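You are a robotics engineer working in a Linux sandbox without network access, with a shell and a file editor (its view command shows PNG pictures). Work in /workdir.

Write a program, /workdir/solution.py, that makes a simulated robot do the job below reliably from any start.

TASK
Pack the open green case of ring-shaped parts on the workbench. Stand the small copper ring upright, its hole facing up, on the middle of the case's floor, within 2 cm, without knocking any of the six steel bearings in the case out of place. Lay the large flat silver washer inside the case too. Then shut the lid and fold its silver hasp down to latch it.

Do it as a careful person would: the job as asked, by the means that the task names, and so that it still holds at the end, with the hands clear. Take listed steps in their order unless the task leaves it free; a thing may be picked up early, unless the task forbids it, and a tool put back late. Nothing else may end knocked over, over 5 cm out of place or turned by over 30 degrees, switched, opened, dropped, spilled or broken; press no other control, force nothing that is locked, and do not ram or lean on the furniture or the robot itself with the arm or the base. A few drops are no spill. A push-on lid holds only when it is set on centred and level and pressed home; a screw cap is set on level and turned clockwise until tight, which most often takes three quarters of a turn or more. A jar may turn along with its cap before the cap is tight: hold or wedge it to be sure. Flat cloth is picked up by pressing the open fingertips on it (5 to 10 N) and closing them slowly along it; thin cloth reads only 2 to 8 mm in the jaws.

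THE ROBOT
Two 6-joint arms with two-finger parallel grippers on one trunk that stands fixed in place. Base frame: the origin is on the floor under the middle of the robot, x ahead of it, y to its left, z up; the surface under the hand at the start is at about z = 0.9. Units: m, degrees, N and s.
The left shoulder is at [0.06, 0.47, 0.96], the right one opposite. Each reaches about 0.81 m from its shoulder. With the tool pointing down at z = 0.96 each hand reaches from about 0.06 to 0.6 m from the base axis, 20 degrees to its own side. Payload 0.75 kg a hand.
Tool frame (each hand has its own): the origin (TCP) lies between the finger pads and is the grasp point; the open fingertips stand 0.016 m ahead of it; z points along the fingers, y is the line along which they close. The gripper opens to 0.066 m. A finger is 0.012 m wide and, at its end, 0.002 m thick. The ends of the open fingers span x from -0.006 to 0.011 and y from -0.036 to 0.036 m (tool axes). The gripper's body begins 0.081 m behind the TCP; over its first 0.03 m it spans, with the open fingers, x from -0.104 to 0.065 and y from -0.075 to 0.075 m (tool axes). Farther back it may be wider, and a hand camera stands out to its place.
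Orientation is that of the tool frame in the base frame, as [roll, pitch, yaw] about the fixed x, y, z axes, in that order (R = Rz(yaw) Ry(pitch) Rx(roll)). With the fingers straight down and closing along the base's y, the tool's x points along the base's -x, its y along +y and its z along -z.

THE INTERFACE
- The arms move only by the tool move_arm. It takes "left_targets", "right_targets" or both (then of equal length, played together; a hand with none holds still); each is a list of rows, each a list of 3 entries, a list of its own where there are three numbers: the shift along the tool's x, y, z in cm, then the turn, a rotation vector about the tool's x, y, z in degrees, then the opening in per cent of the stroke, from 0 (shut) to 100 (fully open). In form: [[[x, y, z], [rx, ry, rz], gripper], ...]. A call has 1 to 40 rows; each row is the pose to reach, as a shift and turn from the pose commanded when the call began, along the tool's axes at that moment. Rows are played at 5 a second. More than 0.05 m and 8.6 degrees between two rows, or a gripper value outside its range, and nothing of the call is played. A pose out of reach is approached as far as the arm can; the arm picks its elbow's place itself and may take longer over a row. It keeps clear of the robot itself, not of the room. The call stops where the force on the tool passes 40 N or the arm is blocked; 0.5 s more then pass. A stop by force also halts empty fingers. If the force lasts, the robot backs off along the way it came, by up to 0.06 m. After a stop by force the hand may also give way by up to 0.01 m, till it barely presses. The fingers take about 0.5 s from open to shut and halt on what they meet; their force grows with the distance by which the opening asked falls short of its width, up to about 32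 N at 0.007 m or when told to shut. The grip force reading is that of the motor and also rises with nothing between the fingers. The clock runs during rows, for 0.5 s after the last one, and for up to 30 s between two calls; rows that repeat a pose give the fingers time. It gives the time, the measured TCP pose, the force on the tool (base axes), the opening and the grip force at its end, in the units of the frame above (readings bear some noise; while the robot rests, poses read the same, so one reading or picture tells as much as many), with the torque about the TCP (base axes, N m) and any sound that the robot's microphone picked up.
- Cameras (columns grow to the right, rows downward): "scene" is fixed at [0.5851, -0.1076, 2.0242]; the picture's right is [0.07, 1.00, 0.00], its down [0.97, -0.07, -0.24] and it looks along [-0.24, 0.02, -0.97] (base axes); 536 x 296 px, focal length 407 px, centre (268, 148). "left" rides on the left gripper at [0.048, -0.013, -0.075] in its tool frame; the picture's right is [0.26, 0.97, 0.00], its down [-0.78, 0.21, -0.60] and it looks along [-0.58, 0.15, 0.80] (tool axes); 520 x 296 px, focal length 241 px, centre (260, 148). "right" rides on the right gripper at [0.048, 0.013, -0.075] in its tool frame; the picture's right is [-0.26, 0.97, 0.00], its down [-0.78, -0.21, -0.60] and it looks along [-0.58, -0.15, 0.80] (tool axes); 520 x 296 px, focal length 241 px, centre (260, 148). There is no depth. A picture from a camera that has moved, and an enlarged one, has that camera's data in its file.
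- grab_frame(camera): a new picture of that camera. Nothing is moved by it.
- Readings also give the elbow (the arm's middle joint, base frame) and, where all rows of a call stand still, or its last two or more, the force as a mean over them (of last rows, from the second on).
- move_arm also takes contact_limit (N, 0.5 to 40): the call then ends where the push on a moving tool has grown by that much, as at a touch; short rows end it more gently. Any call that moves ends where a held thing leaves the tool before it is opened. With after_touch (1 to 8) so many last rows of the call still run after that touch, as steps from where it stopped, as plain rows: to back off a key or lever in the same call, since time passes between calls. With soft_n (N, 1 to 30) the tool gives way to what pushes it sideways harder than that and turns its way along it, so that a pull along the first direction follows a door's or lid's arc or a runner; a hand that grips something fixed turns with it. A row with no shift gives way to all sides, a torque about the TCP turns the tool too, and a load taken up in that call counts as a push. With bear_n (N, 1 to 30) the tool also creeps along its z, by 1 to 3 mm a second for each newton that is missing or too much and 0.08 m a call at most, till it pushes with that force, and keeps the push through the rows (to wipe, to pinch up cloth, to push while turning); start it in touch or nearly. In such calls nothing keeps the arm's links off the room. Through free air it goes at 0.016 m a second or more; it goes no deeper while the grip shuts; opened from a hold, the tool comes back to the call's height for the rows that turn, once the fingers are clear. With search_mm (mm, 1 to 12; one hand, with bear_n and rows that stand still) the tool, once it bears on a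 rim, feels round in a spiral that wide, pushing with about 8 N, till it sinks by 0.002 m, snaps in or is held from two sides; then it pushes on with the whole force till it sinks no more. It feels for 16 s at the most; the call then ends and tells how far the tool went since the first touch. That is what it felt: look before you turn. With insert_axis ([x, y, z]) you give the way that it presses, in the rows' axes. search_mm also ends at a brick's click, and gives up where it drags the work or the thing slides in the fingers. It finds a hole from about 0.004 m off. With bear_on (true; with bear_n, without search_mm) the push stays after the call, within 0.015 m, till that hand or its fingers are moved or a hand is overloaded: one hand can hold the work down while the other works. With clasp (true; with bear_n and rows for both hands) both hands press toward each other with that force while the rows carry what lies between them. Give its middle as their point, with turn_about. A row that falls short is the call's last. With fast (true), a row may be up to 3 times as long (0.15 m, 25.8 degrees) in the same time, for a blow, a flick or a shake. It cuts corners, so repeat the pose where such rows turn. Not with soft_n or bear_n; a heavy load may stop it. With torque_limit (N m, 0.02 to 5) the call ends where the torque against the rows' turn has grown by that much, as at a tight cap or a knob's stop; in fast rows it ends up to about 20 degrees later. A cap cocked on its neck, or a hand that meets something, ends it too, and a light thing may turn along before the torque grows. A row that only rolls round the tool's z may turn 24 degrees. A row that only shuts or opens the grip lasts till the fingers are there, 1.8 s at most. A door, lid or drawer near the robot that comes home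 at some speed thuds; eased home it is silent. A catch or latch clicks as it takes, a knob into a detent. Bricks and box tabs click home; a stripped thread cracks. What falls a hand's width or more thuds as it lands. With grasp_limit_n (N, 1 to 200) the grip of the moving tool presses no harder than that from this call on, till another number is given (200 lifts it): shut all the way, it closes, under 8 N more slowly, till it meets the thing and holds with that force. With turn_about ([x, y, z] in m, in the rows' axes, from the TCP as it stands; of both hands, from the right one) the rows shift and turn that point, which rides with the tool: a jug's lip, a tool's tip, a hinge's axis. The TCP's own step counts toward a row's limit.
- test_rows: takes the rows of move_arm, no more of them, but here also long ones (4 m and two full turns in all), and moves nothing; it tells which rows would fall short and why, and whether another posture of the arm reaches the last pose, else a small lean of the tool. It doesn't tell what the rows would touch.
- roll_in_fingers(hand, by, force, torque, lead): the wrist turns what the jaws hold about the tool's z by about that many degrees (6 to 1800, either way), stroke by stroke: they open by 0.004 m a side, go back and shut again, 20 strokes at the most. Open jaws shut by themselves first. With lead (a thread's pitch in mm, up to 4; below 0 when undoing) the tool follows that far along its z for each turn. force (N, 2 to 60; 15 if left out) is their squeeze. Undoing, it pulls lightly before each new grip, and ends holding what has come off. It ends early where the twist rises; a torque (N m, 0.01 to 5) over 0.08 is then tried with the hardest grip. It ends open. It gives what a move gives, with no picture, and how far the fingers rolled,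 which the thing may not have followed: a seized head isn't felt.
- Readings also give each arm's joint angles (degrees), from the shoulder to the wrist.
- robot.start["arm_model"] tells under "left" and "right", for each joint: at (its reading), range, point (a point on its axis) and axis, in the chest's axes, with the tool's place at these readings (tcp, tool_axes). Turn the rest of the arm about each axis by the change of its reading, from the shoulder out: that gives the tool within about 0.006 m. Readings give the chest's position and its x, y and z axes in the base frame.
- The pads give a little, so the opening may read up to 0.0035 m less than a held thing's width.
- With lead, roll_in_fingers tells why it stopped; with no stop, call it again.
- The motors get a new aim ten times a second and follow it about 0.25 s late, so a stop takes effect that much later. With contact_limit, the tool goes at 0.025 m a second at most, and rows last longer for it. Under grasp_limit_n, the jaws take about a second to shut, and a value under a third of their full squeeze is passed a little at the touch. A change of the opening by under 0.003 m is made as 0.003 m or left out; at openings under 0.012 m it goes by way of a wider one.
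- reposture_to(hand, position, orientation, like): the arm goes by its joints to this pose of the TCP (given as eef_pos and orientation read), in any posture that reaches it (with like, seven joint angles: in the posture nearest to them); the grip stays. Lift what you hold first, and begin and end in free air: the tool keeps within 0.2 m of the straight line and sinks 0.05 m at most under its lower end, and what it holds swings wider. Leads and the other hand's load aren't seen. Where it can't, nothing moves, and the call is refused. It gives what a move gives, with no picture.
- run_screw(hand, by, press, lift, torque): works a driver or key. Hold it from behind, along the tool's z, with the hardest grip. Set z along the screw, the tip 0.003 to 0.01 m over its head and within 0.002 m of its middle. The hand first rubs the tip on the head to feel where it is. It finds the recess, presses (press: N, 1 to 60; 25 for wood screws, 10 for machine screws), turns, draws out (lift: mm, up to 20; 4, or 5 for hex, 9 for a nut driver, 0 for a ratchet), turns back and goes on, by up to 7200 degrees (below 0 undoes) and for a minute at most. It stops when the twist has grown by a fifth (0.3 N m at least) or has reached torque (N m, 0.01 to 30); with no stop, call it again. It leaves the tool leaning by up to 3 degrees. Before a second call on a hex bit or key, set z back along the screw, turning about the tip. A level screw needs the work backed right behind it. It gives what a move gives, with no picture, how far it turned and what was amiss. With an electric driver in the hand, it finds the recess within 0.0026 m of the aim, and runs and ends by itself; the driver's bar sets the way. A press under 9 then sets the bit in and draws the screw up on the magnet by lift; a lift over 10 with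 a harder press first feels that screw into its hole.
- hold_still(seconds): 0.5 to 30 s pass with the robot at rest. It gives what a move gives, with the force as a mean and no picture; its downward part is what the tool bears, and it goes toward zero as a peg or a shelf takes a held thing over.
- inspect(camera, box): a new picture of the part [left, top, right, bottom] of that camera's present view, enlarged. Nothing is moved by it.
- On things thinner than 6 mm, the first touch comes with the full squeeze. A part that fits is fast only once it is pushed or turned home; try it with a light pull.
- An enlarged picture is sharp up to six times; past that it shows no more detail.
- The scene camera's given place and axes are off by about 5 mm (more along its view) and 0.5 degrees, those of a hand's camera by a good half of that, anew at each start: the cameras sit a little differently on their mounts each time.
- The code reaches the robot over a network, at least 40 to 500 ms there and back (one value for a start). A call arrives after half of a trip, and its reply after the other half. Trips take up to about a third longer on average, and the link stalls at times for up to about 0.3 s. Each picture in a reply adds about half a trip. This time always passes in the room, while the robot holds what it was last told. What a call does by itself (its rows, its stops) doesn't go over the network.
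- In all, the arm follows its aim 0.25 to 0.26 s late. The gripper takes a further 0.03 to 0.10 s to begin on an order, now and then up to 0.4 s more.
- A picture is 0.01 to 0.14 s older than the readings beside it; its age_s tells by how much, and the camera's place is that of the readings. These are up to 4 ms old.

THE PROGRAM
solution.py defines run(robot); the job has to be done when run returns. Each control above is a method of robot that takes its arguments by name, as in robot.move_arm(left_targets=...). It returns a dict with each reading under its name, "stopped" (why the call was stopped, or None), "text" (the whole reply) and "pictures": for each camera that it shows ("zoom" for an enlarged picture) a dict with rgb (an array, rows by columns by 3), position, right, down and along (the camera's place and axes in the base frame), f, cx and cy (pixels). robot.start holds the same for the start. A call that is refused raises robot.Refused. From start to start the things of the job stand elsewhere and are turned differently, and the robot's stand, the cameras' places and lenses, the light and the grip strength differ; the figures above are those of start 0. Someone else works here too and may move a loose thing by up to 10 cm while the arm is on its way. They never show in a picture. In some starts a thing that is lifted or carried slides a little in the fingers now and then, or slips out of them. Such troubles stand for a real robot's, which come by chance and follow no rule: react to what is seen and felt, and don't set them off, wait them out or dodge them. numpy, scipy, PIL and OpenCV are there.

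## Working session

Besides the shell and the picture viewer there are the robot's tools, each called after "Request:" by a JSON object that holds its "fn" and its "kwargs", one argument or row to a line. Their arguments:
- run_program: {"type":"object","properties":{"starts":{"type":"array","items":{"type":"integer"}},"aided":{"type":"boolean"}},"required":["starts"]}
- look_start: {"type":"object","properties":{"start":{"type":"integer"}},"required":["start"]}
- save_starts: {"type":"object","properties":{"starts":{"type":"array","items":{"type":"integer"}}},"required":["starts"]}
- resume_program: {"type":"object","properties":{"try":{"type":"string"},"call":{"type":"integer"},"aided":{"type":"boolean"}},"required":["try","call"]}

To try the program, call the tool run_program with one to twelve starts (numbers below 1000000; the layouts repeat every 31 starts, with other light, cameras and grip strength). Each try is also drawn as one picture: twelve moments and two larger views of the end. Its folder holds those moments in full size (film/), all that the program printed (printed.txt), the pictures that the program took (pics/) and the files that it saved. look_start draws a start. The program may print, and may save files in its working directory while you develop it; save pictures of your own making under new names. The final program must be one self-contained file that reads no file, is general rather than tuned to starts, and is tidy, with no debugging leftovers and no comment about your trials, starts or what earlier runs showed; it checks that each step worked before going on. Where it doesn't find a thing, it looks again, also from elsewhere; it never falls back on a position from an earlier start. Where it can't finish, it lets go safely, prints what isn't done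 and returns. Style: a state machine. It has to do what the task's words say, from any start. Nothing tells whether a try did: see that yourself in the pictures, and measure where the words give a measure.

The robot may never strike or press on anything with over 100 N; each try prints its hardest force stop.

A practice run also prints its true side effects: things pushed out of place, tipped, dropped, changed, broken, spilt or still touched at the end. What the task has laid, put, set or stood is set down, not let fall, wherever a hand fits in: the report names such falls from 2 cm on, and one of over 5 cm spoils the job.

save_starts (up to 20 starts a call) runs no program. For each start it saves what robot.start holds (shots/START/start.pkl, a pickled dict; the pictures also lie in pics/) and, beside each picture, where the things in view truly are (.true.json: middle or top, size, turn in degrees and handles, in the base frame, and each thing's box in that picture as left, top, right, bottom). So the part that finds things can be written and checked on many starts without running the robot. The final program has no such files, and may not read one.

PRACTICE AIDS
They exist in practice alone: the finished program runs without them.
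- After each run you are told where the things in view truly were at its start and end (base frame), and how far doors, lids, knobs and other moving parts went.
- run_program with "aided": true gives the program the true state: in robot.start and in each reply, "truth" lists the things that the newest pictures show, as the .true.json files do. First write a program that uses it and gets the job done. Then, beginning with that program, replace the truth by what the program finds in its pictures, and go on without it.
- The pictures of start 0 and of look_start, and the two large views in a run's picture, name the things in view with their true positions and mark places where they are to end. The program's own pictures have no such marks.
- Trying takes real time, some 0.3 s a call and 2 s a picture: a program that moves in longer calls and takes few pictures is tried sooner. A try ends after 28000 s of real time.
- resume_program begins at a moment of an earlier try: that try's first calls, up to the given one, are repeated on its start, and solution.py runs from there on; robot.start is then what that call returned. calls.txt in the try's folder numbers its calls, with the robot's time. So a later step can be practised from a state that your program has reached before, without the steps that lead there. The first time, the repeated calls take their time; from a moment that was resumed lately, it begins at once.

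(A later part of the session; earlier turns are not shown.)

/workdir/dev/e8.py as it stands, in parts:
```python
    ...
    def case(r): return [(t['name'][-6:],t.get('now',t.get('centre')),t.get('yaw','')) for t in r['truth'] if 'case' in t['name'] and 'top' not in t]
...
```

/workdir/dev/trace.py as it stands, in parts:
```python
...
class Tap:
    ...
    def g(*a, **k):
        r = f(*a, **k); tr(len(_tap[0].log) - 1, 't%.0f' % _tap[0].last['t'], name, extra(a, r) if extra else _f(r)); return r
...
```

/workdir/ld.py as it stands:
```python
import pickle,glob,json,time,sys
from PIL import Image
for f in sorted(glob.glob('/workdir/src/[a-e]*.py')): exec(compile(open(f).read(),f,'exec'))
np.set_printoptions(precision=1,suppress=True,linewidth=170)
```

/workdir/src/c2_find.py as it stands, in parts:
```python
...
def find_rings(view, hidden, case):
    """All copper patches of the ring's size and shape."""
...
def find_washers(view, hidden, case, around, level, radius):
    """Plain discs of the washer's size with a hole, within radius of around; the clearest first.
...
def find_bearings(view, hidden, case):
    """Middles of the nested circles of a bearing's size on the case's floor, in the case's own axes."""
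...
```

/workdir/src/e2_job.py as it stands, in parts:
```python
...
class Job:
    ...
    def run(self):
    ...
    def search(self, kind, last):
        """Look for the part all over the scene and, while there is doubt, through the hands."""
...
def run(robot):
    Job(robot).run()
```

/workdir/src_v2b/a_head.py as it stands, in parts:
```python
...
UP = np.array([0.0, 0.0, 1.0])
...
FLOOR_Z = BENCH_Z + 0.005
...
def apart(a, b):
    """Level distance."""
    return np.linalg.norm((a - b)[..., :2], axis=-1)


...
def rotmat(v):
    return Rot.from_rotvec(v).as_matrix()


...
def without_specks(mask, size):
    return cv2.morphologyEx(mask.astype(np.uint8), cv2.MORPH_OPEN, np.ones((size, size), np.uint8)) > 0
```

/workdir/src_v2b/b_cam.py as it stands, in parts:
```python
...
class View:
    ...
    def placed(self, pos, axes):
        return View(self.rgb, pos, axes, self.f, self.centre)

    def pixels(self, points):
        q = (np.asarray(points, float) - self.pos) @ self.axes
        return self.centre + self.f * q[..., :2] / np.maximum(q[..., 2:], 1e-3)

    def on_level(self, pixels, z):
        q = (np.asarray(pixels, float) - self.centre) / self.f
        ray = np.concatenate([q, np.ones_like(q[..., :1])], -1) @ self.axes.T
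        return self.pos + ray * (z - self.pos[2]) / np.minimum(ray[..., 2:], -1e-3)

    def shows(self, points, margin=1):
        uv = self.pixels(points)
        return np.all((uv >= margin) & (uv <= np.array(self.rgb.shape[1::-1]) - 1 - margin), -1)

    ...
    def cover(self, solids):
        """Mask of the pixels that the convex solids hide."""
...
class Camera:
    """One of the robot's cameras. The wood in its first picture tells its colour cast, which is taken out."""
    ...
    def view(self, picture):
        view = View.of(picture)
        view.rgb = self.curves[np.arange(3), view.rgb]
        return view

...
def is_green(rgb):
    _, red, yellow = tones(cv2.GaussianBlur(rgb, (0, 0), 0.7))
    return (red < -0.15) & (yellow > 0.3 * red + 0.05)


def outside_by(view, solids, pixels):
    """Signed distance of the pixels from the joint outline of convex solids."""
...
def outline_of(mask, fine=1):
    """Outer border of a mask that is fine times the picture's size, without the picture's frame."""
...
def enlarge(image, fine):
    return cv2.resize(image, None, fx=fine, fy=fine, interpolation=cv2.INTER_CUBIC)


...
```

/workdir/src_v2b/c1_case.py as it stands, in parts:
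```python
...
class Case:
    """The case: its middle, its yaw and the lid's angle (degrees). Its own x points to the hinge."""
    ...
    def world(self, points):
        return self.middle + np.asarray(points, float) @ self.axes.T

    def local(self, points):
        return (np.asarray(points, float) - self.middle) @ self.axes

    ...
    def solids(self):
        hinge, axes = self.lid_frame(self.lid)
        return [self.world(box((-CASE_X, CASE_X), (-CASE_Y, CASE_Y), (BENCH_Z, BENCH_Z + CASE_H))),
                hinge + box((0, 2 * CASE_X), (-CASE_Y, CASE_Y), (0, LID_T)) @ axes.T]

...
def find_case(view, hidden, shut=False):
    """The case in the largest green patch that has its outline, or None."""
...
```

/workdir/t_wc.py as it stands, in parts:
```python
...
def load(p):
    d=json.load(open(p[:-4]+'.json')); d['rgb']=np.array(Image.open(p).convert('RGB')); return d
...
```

```bash
cd /workdir && sed -n 1,100p runs/049_start161803/trace.txt | cut -c1-210
```

```text
   = truth 1 fender washer ([349, 347, 901], '', 0)
   = truth 1 bearing case lid 110
   = truth 1 bearing case hasp 80
1 t2 move l True to [ 210.   469.9 1160.1] err [-1.6  1.7  0.9] 0.5 F [7.6 1.2 7.7] open 66.0
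2 t3 move r True to [ 210.  -470.1 1160.1] err [0.3 0.8 0. ] 0.5 F [ 7.8 -2.1  9.2] open 66.0
   = truth 5 copper ferrule ([314, -258, 908], '', 0)
7 t3 find_case Case([454.4  63.4] 1.3 108.2)
8 t3 find_case Case([453.1  63.5] 1.3 108.7)
8 t3 sightings ring []
8 t3 sightings ring []
8 t3 sightings ring [Part([ 320.2 -230.9  900. ] None 3.23)]
8 t3 sightings ring []
9 t3 sightings ring [Part([ 319.7 -230.3  900. ] None 5.67)]
9 t3 sightings washer []
9 t3 sightings washer []
9 t3 sightings washer []
9 t3 sightings washer [Part([351.1 355.5 900. ] None 6.72)]
10 t3 sightings washer [Part([351.1 355.5 900. ] None 8.13)]
   = truth 11 bearing case ([450, 50, 924], '', 0)
11 t10 move l True to [ 300.   283.5 1010. ] err [0.6 1.3 2.4] 0.6 F [-8.5  7.9 -3.5] open 66.0
12 t10 look left True [ 9.  13.4 -4.4] [ 3.7 -1.8 -0.7] mount True
13 t13 move l True to [ 210.   469.9 1160.1] err [-1.3 -0.3 -1.2] 0.2 F [ 2.9 -2.7 -8.7] open 66.0
14 t17 move r True to [ 300.  -156.5 1010. ] err [-0.2 -1.5  1.1] 0.6 F [ -7.7 -12.   -5. ] open 66.0
15 t17 look right True [ 7.8 28.9 -4.5] [ 0.5 -4.5  3.6] mount True
16 t21 move r True to [ 210.  -470.1 1160.1] err [ 0.9  0.2 -1.4] 0.4 F [ -2.2   2.8 -11. ] open 66.0
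17 t21 find_bearings [[-41, 7], [32, 5], [-42, -70], [31, -75]]
18 t25 move l True to [ 383.1  113.5 1070. ] err [ 0.8  0.5 -1.3] 0.6 F [-10.9  16.7  -9.7] open 66.0
19 t25 look left True [ 6.7 16.9 -3.3] [ 2.8 -2.7  0.3] mount True
19 t25 find_bearings [[-40, 81], [-39, 3], [31, -78], [33, 2], [34, 80]]
20 t29 move l True to [ 210.   469.9 1160.1] err [-0.2 -0.1 -0.5] 0.2 F [ 2.  -2.6 -6.3] open 66.0
20 t29 survey place_ring
21 t29 find_case Case([454.1  63.5] 1.3 108.0)
22 t29 sightings ring [Part([ 319.7 -230.2  900. ] None 5.93)]
22 t29 plan Plan(6.8 right [75 35] [75 35] [457.4 -76.5 454.1  63.5 905. ] lifts [18 18 21 21 21 21 24 33 54 60 60 60])
23 t34 move r True to [ 318.8 -233.8  986. ] err [ 1.5 -3.   0.7] 0.7 F [-7.2 -5.3 -0.6] open 37.0
24 t34 look right True [ 3.3 29.6 -8.3] [-3.2 -3.5  2.9] mount True
25 t36 move r True to [ 318.8 -233.8  947.7] err [ 0.2 -0.7  1.4] 0.8 F [2.1 1.8 7.3] open 37.0
26 t36 look right True [ 2.  30.2 -7.2] [-3.5 -3.5  3.3] mount True
26 t36 sightings ring [Part([ 319.4 -230.8  900. ] None 10.39)]
27 t38 move r True to [ 318.5 -234.3  921.7] err [ 1.8 -1.3  2.7] 0.9 F [2.4 1.5 7.5] open 37.0
   = truth 28 copper ferrule ([316, -258, 908], '', 0)
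28 t40 set_grip open 18.4
28 t40 take True
   = truth 29 copper ferrule ([318, -263, 970], '', 1)
29 t41 move r True to [ 320.8 -235.8  986. ] err [ 1.1 -3.7 -0.5] 0.9 F [ -0.1  -0.3 -10.5] open 18.4
   = truth 30 copper ferrule ([452, -106, 968], '', 0)
30 t44 move r True to [456.4 -80.  986. ] err [-0.9 -1.7 -0.4] 0.7 F [-16.3  -7.9  -3.7] open 18.4
31 t44 case_has_moved False
32 t44 look right False [ 1.6 35.4 -3.4] [-2.7 -4.2  2.7] mount True
   = truth 33 copper ferrule ([450, 32, 924], '', 19)
33 t48 move r True to [453.1  59.9 944.7] err [ 0.1 -2.7 -2.6] 0.7 F [-17.5 -18.9  -3.2] open 17.5
33 t48 carry True
   = truth 34 copper ferrule ([451, 34, 924], '', 19)
34 t49 move r True to [453.1  59.9 943.2] err [ 1.  -1.  -1.4] 0.6 F [-18.  -19.   -3.8] open 17.5
   = truth 35 copper ferrule ([453, 36, 916], '', 19)
35 t50 move r True to [453.1  59.9 923.2] err [ 3.   1.1 10. ] 1.2 F [11.6  9.5 14.7] open 17.5
   = truth 36 copper ferrule ([452, 33, 913], '', 0)
36 t52 set_grip open 28.6
36 t52 set_down True
37 t53 move r True to [455.1  60.2 986. ] err [ 0.  -0.6 -1.3] 0.7 F [-2.8 -2.5 -9.7] open 28.6
38 t58 move r True to [ 210.  -470.1 1160.1] err [-2.2  1.   0.7] 1.0 F [ -4.4   4.  -12.3] open 28.6
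38 t58 place_ring place_ring
39 t58 find_case Case([453.5  64. ] 1.3 108.5)
40 t58 sightings ring [Part([453.6  52.  905. ] None 8.87)]
40 t58 place_ring place_washer
41 t58 find_case Case([453.4  64. ] 1.3 108.5)
42 t58 sightings washer [Part([351.1 355.5 900. ] None 7.99)]
42 t58 plan Plan(0.6 left [345  10] [315  10] [450.1 212.  448.4 109.9 905. ] lifts [18 18 18 36 57 57 57 57 57])
43 t63 move l True to [353.6 354.8 986. ] err [-2.1  1.9  1.9] 0.4 F [1.3 0.8 6.8] open 53.0
44 t63 look left True [ 5.2 12.  -4.6] [ 3.8 -0.6 -1.1] mount True
45 t65 move l True to [353.6 354.8 954.1] err [-0.6  0.9  1.9] 0.5 F [ 1.5 -1.9  8. ] open 53.0
46 t65 look left True [ 5.1 11.  -3.8] [ 3.7 -0.4 -1.5] mount True
46 t65 sightings washer [Part([351.1 355.5 900. ] None 2.36)]
47 t66 move l True to [353.6 354.8 931.1] err [ 0.1 -0.1  1.4] 0.3 F [ 0.5 -0.1  7.5] open 53.0
48 t66 look left True [ 4.8 11.  -3.2] [ 3.5 -0.3 -1.8] mount True
48 t66 sightings washer [Part([351.1 355.5 900. ] None 1.72)]
49 t69 move l True to [353.6 354.8 913.1] err [-0.4  0.3  2.9] 0.3 F [1.9 0.2 7.2] open 53.0
   = truth 50 fender washer ([353, 346, 901], '', 0)
50 t71 set_grip open 32.4
50 t71 take True
   = truth 51 fender washer ([353, 346, 971], '', 0)
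51 t72 move l True to [353.5 354.9 986. ] err [-0.2  0.4 -0.5] 0.3 F [ 0.8  0.1 -9.5] open 32.4
   = truth 52 fender washer ([449, 200, 974], '', 1)
52 t75 move l True to [451.9 210.2 986. ] err [-1.2  0.4  3.2] 0.4 F [-15.    7.7  -4.3] open 32.4
53 t75 case_has_moved False
54 t75 look left True [ 3.9 14.2 -5.9] [ 3.6 -0.8 -1.1] mount True
   = truth 55 fender washer ([450, 97, 927], '', 1)
55 t78 move l True to [450.2 108.1 942.1] err [ 1.4  1.7 -1.8] 0.6 F [-14.8  15.3  -4.8] open 32.4
55 t78 carry True
   = truth 56 fender washer ([450, 96, 921], '', 1)
56 t79 move l True to [450.2 108.1 934.7] err [1.1 0.7 0.1] 0.5 F [ 3.3 -2.6  6.2] open 32.4
   = truth 57 fender washer ([450, 95, 906], '', 1)
57 t81 move l True to [450.2 108.1 914.7] err [1.4 0.1 4.9] 0.8 F [ 8.8 -7.2 13.6] open 32.4
   = truth 58 fender washer ([450, 94, 906], '', 0)
   = truth 58 bearing case ([450, 49, 924], '', 0)
58 t82 set_grip open 45.0
58 t82 set_down True
59 t84 move l True to [453.4 109.7 986. ] err [ 0.4  1.2 -1.8] 0.3 F [ 0.   0.7 -8.5] open 45.4
60 t88 move l True to [ 210.   469.9 1160.1] err [-0.2 -0.1 -1.3] 0.3 F [ 1.2 -2.2 -8.7] open 45.4
60 t88 place_washer place_washer
```

```bash
cd /workdir && sed -n 117,200p runs/049_start73205/trace.txt | cut -c1-190; echo; sed -n 90,130p runs/049_start905569/trace.txt | cut -c1-190
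```

```text
75 t122 sightings washer [Part([343.1 313.5 900. ] None 4.88)]
75 t122 plan Plan(2.3 left [330  30] [270  30] [340.6  -2.1 441.4 -14.2 905. ] lifts [18 18 30 45 57 60 60 60 60])
76 t128 move l True to [341.1 314.7 986. ] err [-0.1 -0.9  2.9] 0.4 F [ 0.5 -0.5  6.7] open 52.5
77 t128 look left True [ -2.  -34.4 -11.8] [ 3.1 -0.3 -2.1] mount True
78 t131 move l True to [341.1 314.7 954.9] err [ 1.  -1.3  4. ] 0.8 F [ 0.2 -0.7  7.7] open 52.5
79 t131 look left True [ -2.  -36.4 -10.5] [ 3.  -0.2 -2.6] mount True
79 t131 sightings washer [Part([344.1 312.5 900. ] None 0.87)]
80 t133 move l True to [342.1 313.7 931.9] err [ 0.7 -1.9  2.7] 0.6 F [-0.7  1.   5.1] open 52.5
81 t133 look left True [ -2.3 -37.2  -9.8] [ 2.9 -0.2 -2.9] mount True
81 t133 sightings washer [Part([342.1 314.5 900. ] None 1.43)]
82 t135 move l True to [340.1 315.7 931.9] err [-1.2 -0.5 -2. ] 0.4 F [ 5.1 -3.6  1.4] open 52.5
83 t137 move l True to [340.1 315.7 913.9] err [-0.5  0.4  1.5] 0.2 F [ 0.  -1.4  7.9] open 52.5
   = truth 84 fender washer ([348, 346, 901], '', 0)
84 t138 set_grip open 0.0
   = truth 85 fender washer ([355, 358, 901], '', 0)
85 t139 set_grip open 52.5
85 t139 take False
   = truth 86 fender washer ([354, 358, 901], '', 0)
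86 t141 move l True to [340.5 316.3 986. ] err [-1.5  1.3 -0.7] 0.5 F [  2.    1.2 -10.2] open 52.5
87 t144 move l True to [ 210.   469.9 1159.9] err [-2.5 -2.3 -0.1] 1.1 F [ -5.8  -3.  -11.1] open 52.5
87 t144 place_washer place_washer
88 t144 find_case Case([444.2  35.7] -1.2 109.9)
89 t144 sightings washer [Part([348.2 323.7 900. ] None 3.09)]
90 t144 sightings washer []
91 t144 sightings washer []
92 t144 sightings washer []
93 t144 sightings washer [Part([348.2 324.7 900. ] None 4.98)]
93 t144 plan Plan(2.1 left [330  25] [270  25] [340.3  -2.1 441.1 -14.2 905. ] lifts [18 18 27 45 57 57 57 57 57])
94 t152 move l True to [347.5 325.1 986. ] err [-1.1  0.6  0.2] 0.2 F [0.8 0.2 7.5] open 52.5
95 t152 look left True [ -2.9 -35.  -11.3] [ 3.1 -0.1 -2.1] mount True
96 t155 move l True to [347.5 325.1 954.9] err [-1.7 -0.2  0.6] 0.4 F [0.3 0.6 8.1] open 52.5
97 t155 look left True [ -2.6 -35.7 -10.3] [ 3.1 -0.1 -2.6] mount True
97 t155 sightings washer [Part([348.2 322.7 900. ] None 1.49)]
98 t157 move l True to [347.5 323.1 931.9] err [-1.5  0.5  1.2] 0.4 F [1.4 1.4 7.4] open 52.5
99 t157 look left False [ -2.2 -36.8 -10.2] [ 2.9 -0.1 -2.9] mount True
99 t157 sightings washer [Part([347.2 322.7 900. ] None 1.19)]
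100 t160 move l True to [346.5 323.1 913.9] err [-0.8  0.1  1. ] 0.4 F [-1.1  2.2  5. ] open 52.5
101 t161 set_grip open 0.0
   = truth 102 fender washer ([360, 368, 901], '', 0)
102 t162 set_grip open 52.5
102 t162 take False
   = truth 103 fender washer ([360, 369, 901], '', 0)
103 t164 move l True to [345.3 322.6 986. ] err [-2.6  0.1 -1.1] 0.2 F [ 1.6  0.6 -9.5] open 52.5
104 t167 move l True to [ 210.   469.9 1159.9] err [-2.4 -2.   0.7] 1.2 F [ -4.4  -3.2 -12.2] open 52.5
104 t167 place_washer place_washer
105 t167 find_case Case([444.1  35.9] -1.2 109.9)
106 t167 sightings washer [Part([353.1 333.9 900. ] None 3.48)]
107 t167 sightings washer []
108 t167 sightings washer []
109 t167 sightings washer []
110 t167 sightings washer [Part([353.1 333.9 900. ] None 5.16)]
110 t167 plan Plan(2.2 left [15 25] [270  25] [340.2  -1.8 441.  -14.  905. ] lifts [18 18 27 45 57 57 57 57 57])
111 t175 move l True to [352.3 333.7 986. ] err [-2.   1.  -0.6] 0.4 F [ 0.  -2.2  7.1] open 52.5
112 t175 look left True [ -0.8 -32.6  -1.1] [ 2.6 -0.5 -1.5] mount True
113 t178 move l True to [352.3 333.7 954.9] err [-2.1  1.4  0.4] 0.4 F [2.  1.4 6.6] open 52.5
114 t178 look left True [ -0.5 -34.6  -0.1] [ 2.7 -0.5 -1.9] mount True
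114 t178 sightings washer [Part([353.1 331.9 900. ] None 1.70)]
115 t180 move l True to [352.3 331.7 931.9] err [-1.3  1.3  0.6] 0.1 F [1.3 0.7 7.1] open 52.5
116 t180 look left True [ -0.1 -35.4   0.5] [ 2.7 -0.5 -2.1] mount True
116 t180 sightings washer [Part([354.1 331.9 900. ] None 1.00)]
117 t182 move l True to [353.3 331.7 931.9] err [-1.5  0.6 -2.3] 0.5 F [-11.3   3.6   0. ] open 52.5
118 t184 move l True to [353.3 331.7 913.9] err [-0.3  0.5  2.9] 0.1 F [-8.4 -0.7 24.7] open 51.4
   = truth 119 fender washer ([362, 366, 901], '', 0)
119 t185 set_grip open 32.2
119 t185 take True
   = truth 120 fender washer ([361, 366, 967], '', 1)
120 t187 move l True to [355.5 329.8 986. ] err [-1.4  0.  -3.5] 0.8 F [  0.1  -1.6 -10.2] open 32.2
   = truth 121 fender washer ([347, 34, 957], '', 2)
121 t191 move l True to [340.2  -1.  986. ] err [ 1.3  0.8 -7.6] 0.5 F [-10.2  12.9  -3. ] open 32.2
122 t191 case_has_moved False
123 t191 look left True [ -5.4 -22.1  -8.5] [ 4.1 -2.4 -1.4] mount True
   = truth 124 fender washer ([446, 11, 917], '', 1)
124 t196 move l True to [441.  -13.2 942.9] err [ 0.8  0.9 -8.7] 0.6 F [-18.7  15.7  -4. ] open 32.2
124 t196 carry True
   = truth 125 fender washer ([447, 10, 912], '', 1)
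125 t197 move l True to [441.  -13.2 936. ] err [ 1.1  0.1 -7. ] 0.4 F [ 19.9 -17.4   0.8] open 32.2
   = truth 126 fender washer ([447, 9, 906], '', 0)
126 t198 move l True to [441.  -13.2 916. ] err [ 1.3 -1.2  7.4] 1.1 F [ 14.6 -11.1   6.6] open 32.2
   = truth 127 copper ferrule ([451, 58, 913], '', 0)
   = truth 127 fender washer ([449, 8, 906], '', 0)
   = truth 127 bearing case ([452, 49, 924], '', 0)
127 t200 set_grip open 45.1
127 t200 set_down True
128 t202 move l True to [441.4 -14.9 986. ] err [ 1.5  0.  -9. ] 0.7 F [-0.5  1.4 -9.1] open 45.1

57 t77 plan Plan(0.5 left [345  10] [315  10] [448.1 207.4 446.3 105.4 905. ] lifts [18 18 18 36 57 57 57 57 57])
58 t86 move l True to [407.8 352.8 986. ] err [-0.   1.3  3.7] 0.2 F [-12.9   3.1  -2.8] open 53.0
59 t86 look left True [-3.1  7.4 -0.5] [-0.2  0.1  1.1] mount True
60 t88 move l True to [407.8 352.8 954.1] err [-0.2  0.5  4.8] 0.6 F [0.7 1.3 6.8] open 53.0
61 t88 look left True [-3.1  7.7 -0.4] [-0.3  0.2  1.1] mount True
61 t88 sightings washer [Part([406.3 354.5 900. ] None 1.59)]
62 t91 move l True to [408.8 353.8 931.1] err [-0.1 -0.9  3.9] 0.6 F [-0.2 -1.7  6.4] open 53.0
63 t91 look left True [-3.2  8.  -0.2] [-0.2  0.2  1.1] mount True
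63 t91 sightings washer [Part([406.3 354.5 900. ] None 1.28)]
64 t94 move l True to [408.8 353.8 913.1] err [ 0.6 -1.   5. ] 0.5 F [ 0.  -2.1  6.4] open 53.0
   = truth 65 fender washer ([410, 346, 901], '', 0)
65 t95 set_grip open 32.0
65 t95 take True
   = truth 66 fender washer ([411, 347, 901], '', 0)
   ! 66 ['stopped in row 4 (left hand): the held thing left the tool; the commanded pose is now the measured one']
66 t97 move l False to [409.4 352.9 986. ] err [  1.1   0.9 -17.5] 0.1 F [-0.2 -0.1  0. ] open 0.0
66 t97 carry False
67 t98 move l True to [410.5 353.9 986. ] err [ 1.8 -0.5  1.7] 0.4 F [ 1.2 -0.5 -9. ] open 0.0
69 t102 move l True to [ 210.   470.  1160.1] err [ 0.8 -0.3 -3.5] 0.5 F [ 2.8 -1.4 -7.7] open 0.0
69 t102 place_washer place_washer
70 t102 find_case Case([451.4  59.5] 1.3 109.4)
71 t102 sightings washer [Part([407.3 353.5 900. ] None 9.58)]
71 t102 plan Plan(0.5 left [345  10] [315  10] [448.  207.5 446.3 105.4 905. ] lifts [18 18 18 36 57 57 57 57 57])
72 t106 move l True to [409.8 352.8 986. ] err [-2.8  0.5 -2.9] 0.4 F [-12.7   3.4  -2.8] open 52.5
73 t106 look left True [-3.4  7.6 -0.3] [-0.3  0.1  1. ] mount True
74 t108 move l True to [409.8 352.8 954.1] err [ 1.1  1.7 -0.7] 0.5 F [ 1.3 -0.6  7.3] open 52.5
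75 t108 look left True [-3.1  7.9 -0.4] [-0.3  0.3  1.1] mount True
75 t108 sightings washer [Part([408.3 354.5 900. ] None 1.45)]
76 t111 move l True to [410.8 353.8 931.1] err [-0.2 -0.4 -0.7] 0.4 F [ 1.  -1.1  7. ] open 52.5
77 t111 look left True [-3.2  8.1 -0.1] [-0.2  0.3  1.2] mount True
77 t111 sightings washer [Part([408.3 354.5 900. ] None 1.18)]
78 t113 move l True to [410.8 353.8 913.1] err [ 0.  -0.   4.4] 0.5 F [ 3.8 -1.3 20. ] open 52.5
   = truth 79 fender washer ([412, 348, 901], '', 0)
79 t114 set_grip open 32.0
79 t114 take True
   = truth 80 fender washer ([412, 348, 965], '', 1)
80 t116 move l True to [411.9 355.1 986. ] err [-0.2  0.5 -4.7] 0.7 F [ 1.1 -1.2 -8.2] open 32.0
   = truth 81 fender washer ([451, 201, 966], '', 1)
81 t119 move l True to [449.9 205.6 986. ] err [ 1.   1.2 -2.7] 0.4 F [-15.5   9.8  -5.2] open 32.3
82 t119 case_has_moved False
83 t119 look left True [-1.4  8.8 -1.6] [0.1 0.2 0.9] mount True
```

```bash
cd /workdir && cat > t_touch.py <<'E'
import glob,re,sys,numpy as np
rows=[]
for f in sorted(sum([glob.glob('runs/%s*/trace.txt'%a) for a in sys.argv[1:]],[])):
    L=open(f).read().split('\n'); mv=[]; kind=None
    for i,l in enumerate(L):
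        m=re.search(r'move (\w) True to \[(.*?)\] err \[(.*?)\] \S+ F \[(.*?)\] open (\S+)',l)
        if ' plan ' in l: mv=[]
        if m: mv.append([np.array(g.split(),float) for g in m.groups()[1:4]]+[float(m.group(5))])
        if ' take ' in l and len(mv)>=4 and mv[0][3]>44 and mv[-1][0][2]<922 and 'set_grip' in L[i-1]+L[i-2]:
            nxt=next(x for x in L[i+1:] if re.search(r' (carry|place_washer) ',x)); seg='\n'.join(L[i+1:L.index(nxt,i)])
            res='MISS' if 'False' in l else ('SLIP@lift' if 'left the tool' in '\n'.join(L[i+1:i+4]) else 'slip later' if 'left the tool' in seg else 'ok')
            free=[x for x in mv if 945<x[0][2]<965][0]
            rows.append((round(mv[-1][2][2]-free[2][2],1),f[5:-10],res,'free',free[2],'press',mv[-1][2],'err z',mv[-1][1][2]))
for r in sorted(rows,key=lambda r:r[0]): print(*r)
E
python t_touch.py 039 04 | cut -c1-150; ls runs/*/log.pkl | wc -l
```

```text
-3.1 049_start73205 MISS free [0.3 0.6 8.1] press [-1.1  2.2  5. ] err z 1.0
-1.1 043_start45 ok free [ 1.1 -2.6  6.8] press [0.9 1.  5.7] err z 1.8
-0.8 049_start161803 ok free [ 1.5 -1.9  8. ] press [1.9 0.2 7.2] err z 2.9
-0.4 040_start80 ok free [3.1 0.8 7.1] press [ 3.8 -1.3  6.7] err z 4.4
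-0.4 049_start905569 SLIP@lift free [0.7 1.3 6.8] press [ 0.  -2.1  6.4] err z 5.0
-0.3 041_start161803 ok free [ 0.5 -1.9  7.2] press [ 1.  -1.1  6.9] err z 2.4
0.2 049_start73205 MISS free [ 0.2 -0.7  7.7] press [ 0.  -1.4  7.9] err z 1.5
0.3 040_start79 slip later free [ 2.5 -2.1  6.5] press [ 2.1 -1.5  6.8] err z 4.1
0.3 042_start310001 slip later free [ 2.7 -2.3  6.6] press [ 2.4 -3.   6.9] err z 4.1
1.1 044_start423117 ok free [ 0.7 -0.5  7.4] press [ 1.1 -0.9  8.5] err z 3.9
1.4 044_start412001 ok free [ 2.1 -1.8  7. ] press [ 2.1 -1.   8.4] err z 4.4
1.9 045_start163 ok free [1.4 0.1 7.1] press [ 2.2 -0.3  9. ] err z 3.2
2.3 041_start91093 slip later free [0.5 1.2 6.7] press [ 0.1 -0.6  9. ] err z 4.2
2.5 043_start73205 ok free [ 0.3 -1.5  6.6] press [ 1.2 -0.6  9.1] err z -0.4
3.0 042_start310006 ok free [ 3.1 -1.7  6.7] press [2.9 1.2 9.7] err z 4.5
3.9 049_start748999 ok free [-0.7 -1.7  7.3] press [-1.1 -1.5 11.2] err z 4.4
4.2 040_start73205 ok free [ 0.7 -1.6  6.3] press [ 0.3 -0.5 10.5] err z -0.3
5.0 046_start161803 ok free [ 0.9 -0.7  7.1] press [ 0.1 -0.6 12.1] err z 1.8
5.3 042_start310016 ok free [ 2.2 -1.3  6.6] press [-4.5  3.4 11.9] err z 4.3
5.5 044_start501885 ok free [ 3.7 -1.2  6.8] press [ 4.2 -0.9 12.3] err z 4.3
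5.7 044_start489774 ok free [-0.5 -0.7  5.5] press [-0.3  1.2 11.2] err z 5.0
6.4 045_start546321 ok free [-0.6 -0.8  7.1] press [-0.2  0.5 13.5] err z 4.5
6.7 044_start434229 ok free [ 1.7 -1.3  6.2] press [ 3.2 -0.7 12.9] err z 4.8
7.0 041_start1517 ok free [ 2.3 -1.1  6.6] press [ 7.4 -0.3 13.6] err z 3.1
7.2 042_start310000 ok free [ 1.9 -0.5  6.1] press [ 5.8 -0.9 13.3] err z 3.8
7.2 044_start445338 ok free [1.9 0.5 7.4] press [ 1.2  1.  14.6] err z 5.1
7.5 042_start310002 ok free [ 2.3 -0.3  5.9] press [ 4.2 -1.  13.4] err z 4.5
7.5 045_start156 ok free [ 1.7 -0.1  5.8] press [ 0.1 -1.1 13.3] err z 3.4
8.0 042_start310012 ok free [ 1.9 -0.5  6.4] press [ 6.2 -4.6 14.4] err z 6.3
8.0 044_start524107 ok free [ 0.1 -1.5  6.9] press [ 1.6  0.4 14.9] err z 4.4
8.1 042_start310011 ok free [ 2.7 -2.3  6.2] press [12.3 -7.9 14.3] err z 4.0
8.6 040_start44721 ok free [ 1.7 -1.9  6.4] press [ 4.1 -3.1 15. ] err z 3.6
8.7 044_start535218 slip later free [2.  0.4 6. ] press [ 3.6  0.3 14.7] err z 3.9
9.6 045_start161803 ok free [ 0.6 -1.5  7.4] press [-2.   0.5 17. ] err z 2.0
9.9 043_start271828 ok free [ 2.3 -1.7  6.6] press [ 4.5 -1.1 16.5] err z 3.5
10.0 041_start3777 ok free [ 2.  -1.3  6.6] press [ 2.3  1.6 16.6] err z 6.8
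10.1 046_start3777 SLIP@lift free [ 2.6 -0.3  7.8] press [-0.5  0.1 17.9] err z 6.4
10.2 041_start345678 ok free [ 2.  -2.4  5.5] press [ 7.3 -4.1 15.7] err z 3.3
10.5 042_start161803 MISS free [-0.6 -2.1  8.3] press [-0.8 -0.2 18.8] err z 2.1
10.5 043_start310012 SLIP@lift free [ 1.8 -1.4  6. ] press [ 3.3 -3.7 16.5] err z 6.0
10.8 040_start51 ok free [ 1.9 -0.9  5.8] press [ 4.9 -2.1 16.6] err z 4.5
10.8 040_start79 ok free [ 2.6 -3.1  6.4] press [ 2.5  0.2 17.2] err z 4.0
10.8 042_start310012 SLIP@lift free [ 2.4 -0.7  6.3] press [ 1.2 -2.7 17.1] err z 6.0
10.9 043_start161803 ok free [-0.3 -2.3  7. ] press [-2.3  2.4 17.9] err z 2.4
10.9 045_start512996 slip later free [-2.3  1.5  3. ] press [-1.1 -0.3 13.9] err z 4.4
11.4 041_start123456 SLIP@lift free [-0.2  0.5  7.3] press [-5.1  4.4 18.7] err z 6.4
11.4 042_start161803 ok free [ 1.5 -1.2  6.8] press [ 1.1  1.7 18.2] err z 2.1
11.6 042_start310003 ok free [ 1.1 -0.9  6. ] press [-0.3 -0.3 17.6] err z 4.0
11.9 042_start310001 ok free [ 1.3 -2.2  8.1] press [-3.4  0.8 20. ] err z 4.3
12.0 041_start90 ok free [0.5 1.5 7.1] press [ 0.5 -1.7 19.1] err z 3.5
12.1 041_start345678 ok free [0.  1.2 7.6] press [ 1.4 -0.8 19.7] err z 3.8
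12.1 043_start310012 slip later free [ 2.  -0.9  6.5] press [-1.  -0.9 18.6] err z 6.0
12.5 040_start10010 ok free [1.8 0.3 6.6] press [ 0.1 -1.  19.1] err z 3.3
12.6 042_start123456 MISS free [1.5 1.2 8.3] press [-2.8  8.2 20.9] err z 7.8
12.6 045_start159 ok free [ 3.2 -2.5  6.6] press [ 11.3 -10.2  19.2] err z 3.5
12.7 049_start905569 ok free [ 1.3 -0.6  7.3] press [ 3.8 -1.3 20. ] err z 4.4
13.0 043_start123456 ok free [-0.7 -1.5  6.6] press [-3.7  1.8 19.6] err z 6.3
13.0 046_start3777 ok free [ 2.1 -2.6  6.8] press [-3.   0.3 19.8] err z 6.5
13.1 044_start478663 ok free [ 1.8 -1.3  8.6] press [ 1.7 -2.4 21.7] err z 3.7
13.1 045_start159 slip later free [ 1.9 -0.2  8. ] press [ 4.3 -2.9 21.1] err z 3.6
13.6 042_start345678 ok free [0.4 0.6 7.2] press [ 0.7 -0.4 20.8] err z 3.8
13.6 044_start512996 ok free [1.9 0.6 6.8] press [-3.4  2.  20.4] err z 4.3
13.7 044_start456447 ok free [2.4 0.6 6.2] press [ 3.3  0.6 19.9] err z 4.3
14.0 042_start310005 slip later free [ 0.2 -1.   6.9] press [-1.3  0.5 20.9] err z 4.2
14.0 043_start310012 ok free [ 1.6 -0.7  6.4] press [-1.9  7.1 20.4] err z 5.8
14.0 046_start546321 ok free [-1.  -0.7  6.9] press [ 0.8  1.7 20.9] err z 4.5
14.2 045_start512996 ok free [0.5 0.9 6.3] press [ 0.1  2.2 20.5] err z 4.3
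14.7 044_start467551 ok free [ 0.5 -1.9  7.2] press [-0.4  0.6 21.9] err z 4.0
14.9 041_start3777 slip later free [2.3 0.  7.3] press [-5.1  0.5 22.2] err z 6.3
15.0 043_start310005 ok free [ 0.5 -1.8  6.1] press [-0.6 -0.9 21.1] err z 4.0
15.6 041_start91093 ok free [0.2 0.3 4.8] press [ 0.8 -1.1 20.4] err z 4.1
15.8 040_start1001 ok free [1.9 1.  7.4] press [ 1.   3.9 23.2] err z 4.1
15.8 042_start310005 ok free [ 22.  -21.1   3.5] press [ 12.5 -11.   19.3] err z 3.6
15.8 044_start535218 ok free [2.6 0.  7.1] press [ 3.1 -2.1 22.9] err z 4.5
16.0 040_start654321 ok free [2.5 0.4 6.8] press [ 2.  -4.3 22.8] err z 3.8
16.8 042_start123456 ok free [1.9 0.7 6.8] press [-2.9  4.1 23.6] err z 8.0
17.0 044_start512996 slip later free [1.  0.9 6. ] press [-1.8  0.8 23. ] err z 4.3
18.1 049_start73205 ok free [2.  1.4 6.6] press [-8.4 -0.7 24.7] err z 2.9
21.9 041_start123456 ok free [ 0.  -1.1  7. ] press [-9.1  4.  28.9] err z 5.1
23.1 043_start76 ok free [1.7 0.2 6. ] press [-4.4  1.7 29.1] err z 7.4
23.2 041_start100003 ok free [-0.7  0.9  6. ] press [-1.4  2.9 29.2] err z 6.1
166
```

```bash
cd /workdir && cat > t_cams.py <<'E'
import glob,json,numpy as np
np.set_printoptions(precision=2,suppress=True)
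seen={}
for p in sorted(glob.glob('runs/*/pics/000_scene.json'))+sorted(glob.glob('shots/*/pics/*scene.json')):
    d=json.load(open(p)); s=p.split('/')[1].split('start')[-1]
    r=np.array([0.45,0.05,0.9])-d['position']; seen[s]=(np.degrees(np.arcsin(-r[2]/np.linalg.norm(r))),np.array(d['position']),round(d['f']),glob.glob('runs/*start%s/log.pkl'%s)[-1:])
e=np.array([v[0] for v in seen.values()]); print(len(e),np.percentile(e,[1,3,5,10,25,50,90]))
for s,v in sorted(seen.items(),key=lambda kv:kv[1][0])[:24]: print(s,round(v[0]),*v[1:])
E
python t_cams.py
```

```text
202 [27.09 45.26 54.54 68.13 73.72 80.31 86.39]
123456 25 [ 0.53 -1.21  1.5 ] 407 ['runs/042_start123456/log.pkl']
76 26 [ 0.41 -0.89  1.37] 364 ['runs/023_start76/log.pkl']
73205 27 [ 0.34 -0.89  1.38] 361 ['runs/040_start73205/log.pkl']
161803 32 [0.55 0.86 1.4 ] 313 ['runs/049_start161803/log.pkl']
45 41 [-0.16 -0.57  1.67] 348 ['runs/043_start45/log.pkl']
3777 43 [-0.07 -0.62  1.68] 337 ['runs/046_start3777/log.pkl']
905569 45 [0.59 0.76 1.63] 307 ['runs/049_start905569/log.pkl']
14 50 [ 0.44 -0.67  1.76] 371 ['runs/022_start14/log.pkl']
100003 50 [ 0.55 -0.66  1.76] 330 ['runs/041_start100003/log.pkl']
75 52 [ 0.53 -0.63  1.78] 395 ['runs/022_start75/log.pkl']
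859 54 [ 0.56 -0.6   1.8 ] 339 []
66 66 [ 0.03 -0.19  1.98] 348 []
1002 66 [ 0.15 -0.32  1.98] 355 []
502 67 [ 0.04 -0.17  1.99] 334 []
310011 67 [ 0.05 -0.18  1.98] 372 ['runs/042_start310011/log.pkl']
25 67 [-0.01 -0.03  1.99] 344 ['runs/024_start25/log.pkl']
38 67 [-0.01 -0.02  1.98] 356 []
21 67 [ 0.06 -0.2   1.99] 352 ['runs/024_start21/log.pkl']
22360 68 [ 0.29 -0.36  1.98] 338 []
156 68 [ 0.21 -0.32  1.99] 407 ['runs/031_start156/log.pkl']
345678 68 [ 0.05 -0.13  2.01] 354 ['runs/041_start345678/log.pkl']
47 68 [ 0.03 -0.07  2.  ] 358 []
987654 69 [ 0.03 -0.05  2.  ] 356 []
310005 69 [ 0.06 -0.14  2.01] 384 ['runs/042_start310005/log.pkl']
```

```bash
cd /workdir && cat > t_cal.py <<'E'
exec(open('/workdir/ld.py').read())
from multiprocessing import Pool
class R: pass
def fixed(v,e): return v.placed(v.pos+UP*e[2],rotmat([e[0],e[1],0])@v.axes)
def case_pixels(view,hidden,case):
    green=~without_specks(~is_green(view.rgb),3)
    _,labels,stats,_=cv2.connectedComponentsWithStats(green.astype(np.uint8))
    patch=labels==1+np.argmax(np.bincount(labels[view.cover(case.solids())],minlength=2)[1:])
    px=outline_of(enlarge(patch.astype(np.float32),2)>0.5,2)
    px=px[~hidden[tuple(px.round().astype(int).T[::-1])]]
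    return px[::len(px)//400+1]
def calibrate(view,hidden,case,n_eff,prior):
    px=case_pixels(view,hidden,case); steps=np.r_[0.01,0.01,4,5,prior]
    def res(p):
        q=p*steps; return outside_by(fixed(view,q[4:7]),Case(*q[:4]).solids(),px)
    x=np.r_[case.middle[:2],case.yaw,case.lid,0,0,0]/steps
    for slack in (4,1.5,0.8):
        def f(p):
            r=res(p); r=np.sign(r)*np.sqrt(np.log1p((r/slack)**2))
            return np.r_[r*np.sqrt(n_eff/len(px)),p[4:]]
        x=least_squares(f,x,max_nfev=30).x
    return (x*steps)[4:],np.median(np.abs(res(x))),np.median(np.abs(outside_by(view,case.solids(),px)))
def one(run):
    cv2.setNumThreads(1)
    log=pickle.load(open(run+'/log.pkl','rb')); r=R(); r.start=log[0][2]; cam=Camera(r,'scene'); f0=cam.first.f
    T={}
    for n,k,rep in log[:26]:
        for t in rep.get('truth',[]):
            if 'centre' in t and t['name'] not in T: T[t['name']]=t
    if not all(k in T for k in('copper ferrule','fender washer','bearing case hasp')): return None
    C=np.array([0.45,T['bearing case hasp']['centre'][1],0])
    zs=[cam.view(rep['pictures']['zoom']) for n,k,rep in log[:26] if n=='inspect']
    wide=[v for v in zs if 1.7<v.f/f0<1.9]
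    if not wide: return None
    wide=wide[0]; hid=np.zeros(wide.rgb.shape[:2],bool); c0=find_case(wide,hid); d=C+UP*0.9-wide.pos; out=[]
    for n_eff,prior in CONF:
        e,m1,m0=calibrate(wide,hid,c0,n_eff,prior) if n_eff else (np.zeros(3),0,0)
        c=find_case(fixed(wide,e),hid); row=[]
        for name,find in(('copper ferrule',lambda v:find_rings(v,hid,c)),('fender washer',lambda v:find_washers(v,hid,c,v.on_level(v.centre*0+np.array(v.rgb.shape[1::-1])/2,0.9),0.9,0.05))):
            tp=np.array(T[name]['centre']); got=[np.nan]*2
            for v in zs:
                if v.f/f0>5.5 and v.shows(tp,40):
                    ps=[p for p in find(fixed(v,e)) if apart(c.local(p.foot),tp-C)<0.04]
                    if ps: got=(c.local(ps[0].foot)-(tp-C))[:2]*1000; break
            row+=list(got)
        v3=[v for v in zs if 2.9<v.f/f0<3.1 and np.linalg.norm(v.pixels(c0.world([0,0,FLOOR_Z]))-np.array(v.rgb.shape[1::-1])/2)<120]
        b=np.array(find_bearings(fixed(v3[-1],e),hid,c))[:6,:2]*1000 if v3 else np.zeros((0,2))
        nom=np.array([(x,y) for x in(-40,35) for y in(-80,0,80)],float)
        row+=list(np.median(b-nom[np.argmin(np.linalg.norm(b[:,None]-nom,axis=2),1)],0)) if len(b) else [np.nan]*2
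        out.append(np.r_[row,(c.middle-C)[:2]*1000,np.degrees(e[:2]),e[2]*1000,c.lid,m0,m1])
    return run.split('start')[1],np.degrees(np.arcsin(-d[2]/np.linalg.norm(d))),np.array(out)
CONF=[(0,None),(20,[0.009,0.009,0.006]),(80,[0.009,0.009,0.006]),(40,[0.009,0.009,0.002])]
if __name__=='__main__':
    runs={}
    for p in sorted(glob.glob('runs/0[34]*/log.pkl')): runs[p.split('/')[1].split('start')[1]]=p[:-8]
    runs=[v for k,v in runs.items() if v[5:8]>='039' or k in('76',)]
    with Pool(2) as P: res=[r for r in P.map(one,runs,1) if r]
    pickle.dump(res,open('my/cal.pkl','wb'))
    res.sort(key=lambda r:r[1])
    for s,el,o in res:
        if el<60:
            for row in o: print(s,round(el),'ring',row[:2],'wash',row[2:4],'bear',row[4:6],'case',row[6:8],'cam',row[8:11].round(2).tolist(),'lid %.1f miss %.2f %.2f'%tuple(row[11:]))
    A=np.array([o for s,el,o in res if el>=60]); print(len(A))
    for i in range(len(CONF)): print('mean',np.nanmean(A[:,i],0),'\n  sd',np.nanstd(A[:,i],0))
E
time python t_cal.py
```

```text
123456 25 ring [ 3.6 -9.3] wash [-6.7 -4. ] bear [-3. -6.] case [11.5 -5.3] cam [0.0, 0.0, 0.0] lid 107.5 miss 0.00 0.00
123456 25 ring [  1.4 -11.5] wash [-7.4  8.4] bear [-3. -2.] case [ 6.  12.6] cam [0.29, 0.39, 1.15] lid 108.8 miss 0.63 0.41
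123456 25 ring [  0.9 -10. ] wash [-8.1 10.8] bear [-3.5 -1.5] case [ 1.7 13.3] cam [0.29, 0.82, 0.99] lid 109.4 miss 0.63 0.34
123456 25 ring [  1.2 -10.9] wash [-7.7 10. ] bear [-3. -2.] case [ 3.9 12.7] cam [0.32, 0.6, 0.17] lid 109.1 miss 0.63 0.37
76 26 ring [ 1.9 -5.9] wash [-5.7  7.3] bear [-1.5 -1.5] case [ 1.9 17.1] cam [0.0, 0.0, 0.0] lid 109.8 miss 0.00 0.00
76 26 ring [ 2.1 -5.2] wash [-6.   7.8] bear [-1.5 -1. ] case [ 0.9 15.7] cam [0.03, 0.14, -1.11] lid 109.8 miss 0.43 0.43
76 26 ring [ 2.1 -4.9] wash [-6.1  9.2] bear [-1.5 -1. ] case [-0.1 15.5] cam [0.08, 0.26, -2.12] lid 109.9 miss 0.43 0.42
76 26 ring [ 2.  -4.9] wash [-6.1  7.8] bear [-1.5 -1. ] case [ 0.4 15.9] cam [-0.0, 0.21, -0.35] lid 109.9 miss 0.43 0.42
73205 27 ring [10.2  0.1] wash [ -6.1 -21.1] bear [ -1. -10.] case [ -5.9 -14.5] cam [0.0, 0.0, 0.0] lid 109.9 miss 0.00 0.00
73205 27 ring [ 0.  -6.2] wash [-4.6 12.1] bear [-1.  2.] case [-2.6 19.9] cam [0.86, 0.03, 4.14] lid 110.8 miss 1.76 0.53
73205 27 ring [-0.1 -6.5] wash [-4.7 14.3] bear [-1.5 -0.5] case [-3.4 21.1] cam [0.94, 0.13, 3.31] lid 111.0 miss 1.76 0.52
73205 27 ring [ 0.4 -6.8] wash [-4.6 14.6] bear [-1.5 -0.5] case [-3.1 19.9] cam [1.03, 0.06, 0.75] lid 110.8 miss 1.76 0.52
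161803 32 ring [-4.2 17.5] wash [ 5.2 -3.6] bear [-2.5  6. ] case [ 3.1 13.5] cam [0.0, 0.0, 0.0] lid 108.7 miss 0.00 0.00
161803 32 ring [-6.2 -4.5] wash [1.6 0.7] bear [-1.5  0.5] case [-0.1 -6.8] cam [-0.59, 0.03, 4.36] lid 109.7 miss 0.98 0.33
161803 32 ring [-6.2 -4.9] wash [1.5 2.1] bear [-1.5  0.5] case [ 0.1 -7.8] cam [-0.6, -0.02, 4.94] lid 109.7 miss 0.98 0.33
161803 32 ring [-6.4 -6.6] wash [1.9 1.9] bear [-1.5  0. ] case [-0.1 -6.9] cam [-0.77, 0.05, 0.95] lid 109.7 miss 0.98 0.32
45 41 ring [nan nan] wash [ -6.2 -12.7] bear [-1.5 -3.5] case [ 0.5 -5.6] cam [0.0, 0.0, 0.0] lid 104.7 miss 0.00 0.00
45 41 ring [nan nan] wash [-2.2  3.2] bear [-0.  0.] case [14.2 16.8] cam [0.92, -0.16, 4.88] lid 109.3 miss 1.13 0.41
45 41 ring [nan nan] wash [-1.7  6.4] bear [-0.   0.5] case [10.5 21.2] cam [1.22, 0.18, 6.14] lid 109.9 miss 1.13 0.31
45 41 ring [nan nan] wash [-1.7  4.9] bear [-0.   0.5] case [14.3 20.2] cam [1.21, -0.2, 0.86] lid 109.4 miss 1.13 0.35
3777 43 ring [nan nan] wash [-0.1  6.2] bear [-0.5 -1. ] case [15.2 11.3] cam [0.0, 0.0, 0.0] lid 110.3 miss 0.00 0.00
3777 43 ring [nan nan] wash [-1.2  5.6] bear [-1. -1.] case [9.8 9.7] cam [0.06, 0.28, -1.12] lid 110.0 miss 0.39 0.35
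3777 43 ring [nan nan] wash [-1.5  6.2] bear [-1. -1.] case [ 6.3 10.6] cam [0.17, 0.53, -0.49] lid 110.1 miss 0.39 0.33
3777 43 ring [nan nan] wash [-1.4  5.8] bear [-1. -1.] case [ 7.8 10. ] cam [0.09, 0.43, -0.17] lid 110.1 miss 0.39 0.35
905569 45 ring [-4.6  4.4] wash [ 3.  -1.1] bear [-1.   1.5] case [1.2 9.5] cam [0.0, 0.0, 0.0] lid 109.5 miss 0.00 0.00
905569 45 ring [-3.9 -2.7] wash [2.3 1.8] bear [-1.  0.] case [-1.4 -0.7] cam [-0.35, 0.03, 3.19] lid 110.3 miss 0.45 0.29
905569 45 ring [-3.8 -3. ] wash [2.2 2.1] bear [-0.5 -0. ] case [-1.1 -1.4] cam [-0.34, -0.01, 4.2] lid 110.3 miss 0.45 0.29
905569 45 ring [-4.  -3.4] wash [2.4 1.7] bear [-1.  0.] case [-1.2 -1.7] cam [-0.49, 0.04, 0.65] lid 110.2 miss 0.45 0.30
100003 50 ring [ 1.8 -2.3] wash [-8.7  1.9] bear [-2. -2.] case [-13.6   0.8] cam [0.0, 0.0, 0.0] lid 109.5 miss 0.00 0.00
100003 50 ring [ 1.1 -4.5] wash [-7.6 11.3] bear [-1.5 -0.5] case [-15.9  13.1] cam [0.43, 0.03, 3.64] lid 110.3 miss 0.50 0.31
100003 50 ring [ 1.  -4.9] wash [-7.4 12. ] bear [-1.5 -0.5] case [-15.4  14.3] cam [0.44, -0.03, 5.13] lid 110.4 miss 0.50 0.31
100003 50 ring [ 1.1 -4.6] wash [-7.7 12.4] bear [-1.5 -0.5] case [-15.6  14.9] cam [0.6, 0.01, 0.75] lid 110.3 miss 0.50 0.31
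38
mean [ -1.3  -0.2  -0.6  -0.9  -0.8  -0.5   0.7   0.7   0.    0.    0.  108.8   0.    0. ] 
  sd [1.2 1.3 1.4 1.5 0.8 0.8 4.3 6.  0.  0.  0.  0.7 0.  0. ]
mean [ -0.8  -1.2  -0.6   0.6  -0.4  -0.3   1.6   1.5   0.   -0.1   4.2 109.3   0.5   0.4] 
  sd [1.  1.  1.2 1.1 0.7 0.5 5.4 7.6 0.2 0.1 3.2 0.4 0.2 0.1]
mean [ -0.7  -1.6  -0.3   1.   -0.2  -0.3   3.4   0.4  -0.   -0.2   6.3 109.4   0.5   0.4] 
  sd [1.  1.  1.2 1.2 0.6 0.5 6.  7.6 0.2 0.2 5.1 0.4 0.2 0.1]
mean [ -0.9  -0.8  -0.6   0.4  -0.6  -0.3   2.7   2.5   0.1  -0.1   1.3 109.1   0.5   0.4] 
  sd [1.1 1.2 1.3 1.2 0.7 0.5 7.8 9.4 0.3 0.3 0.9 0.6 0.2 0.1]
real	0m27.668s
user	0m48.797s
sys	0m3.905s
```

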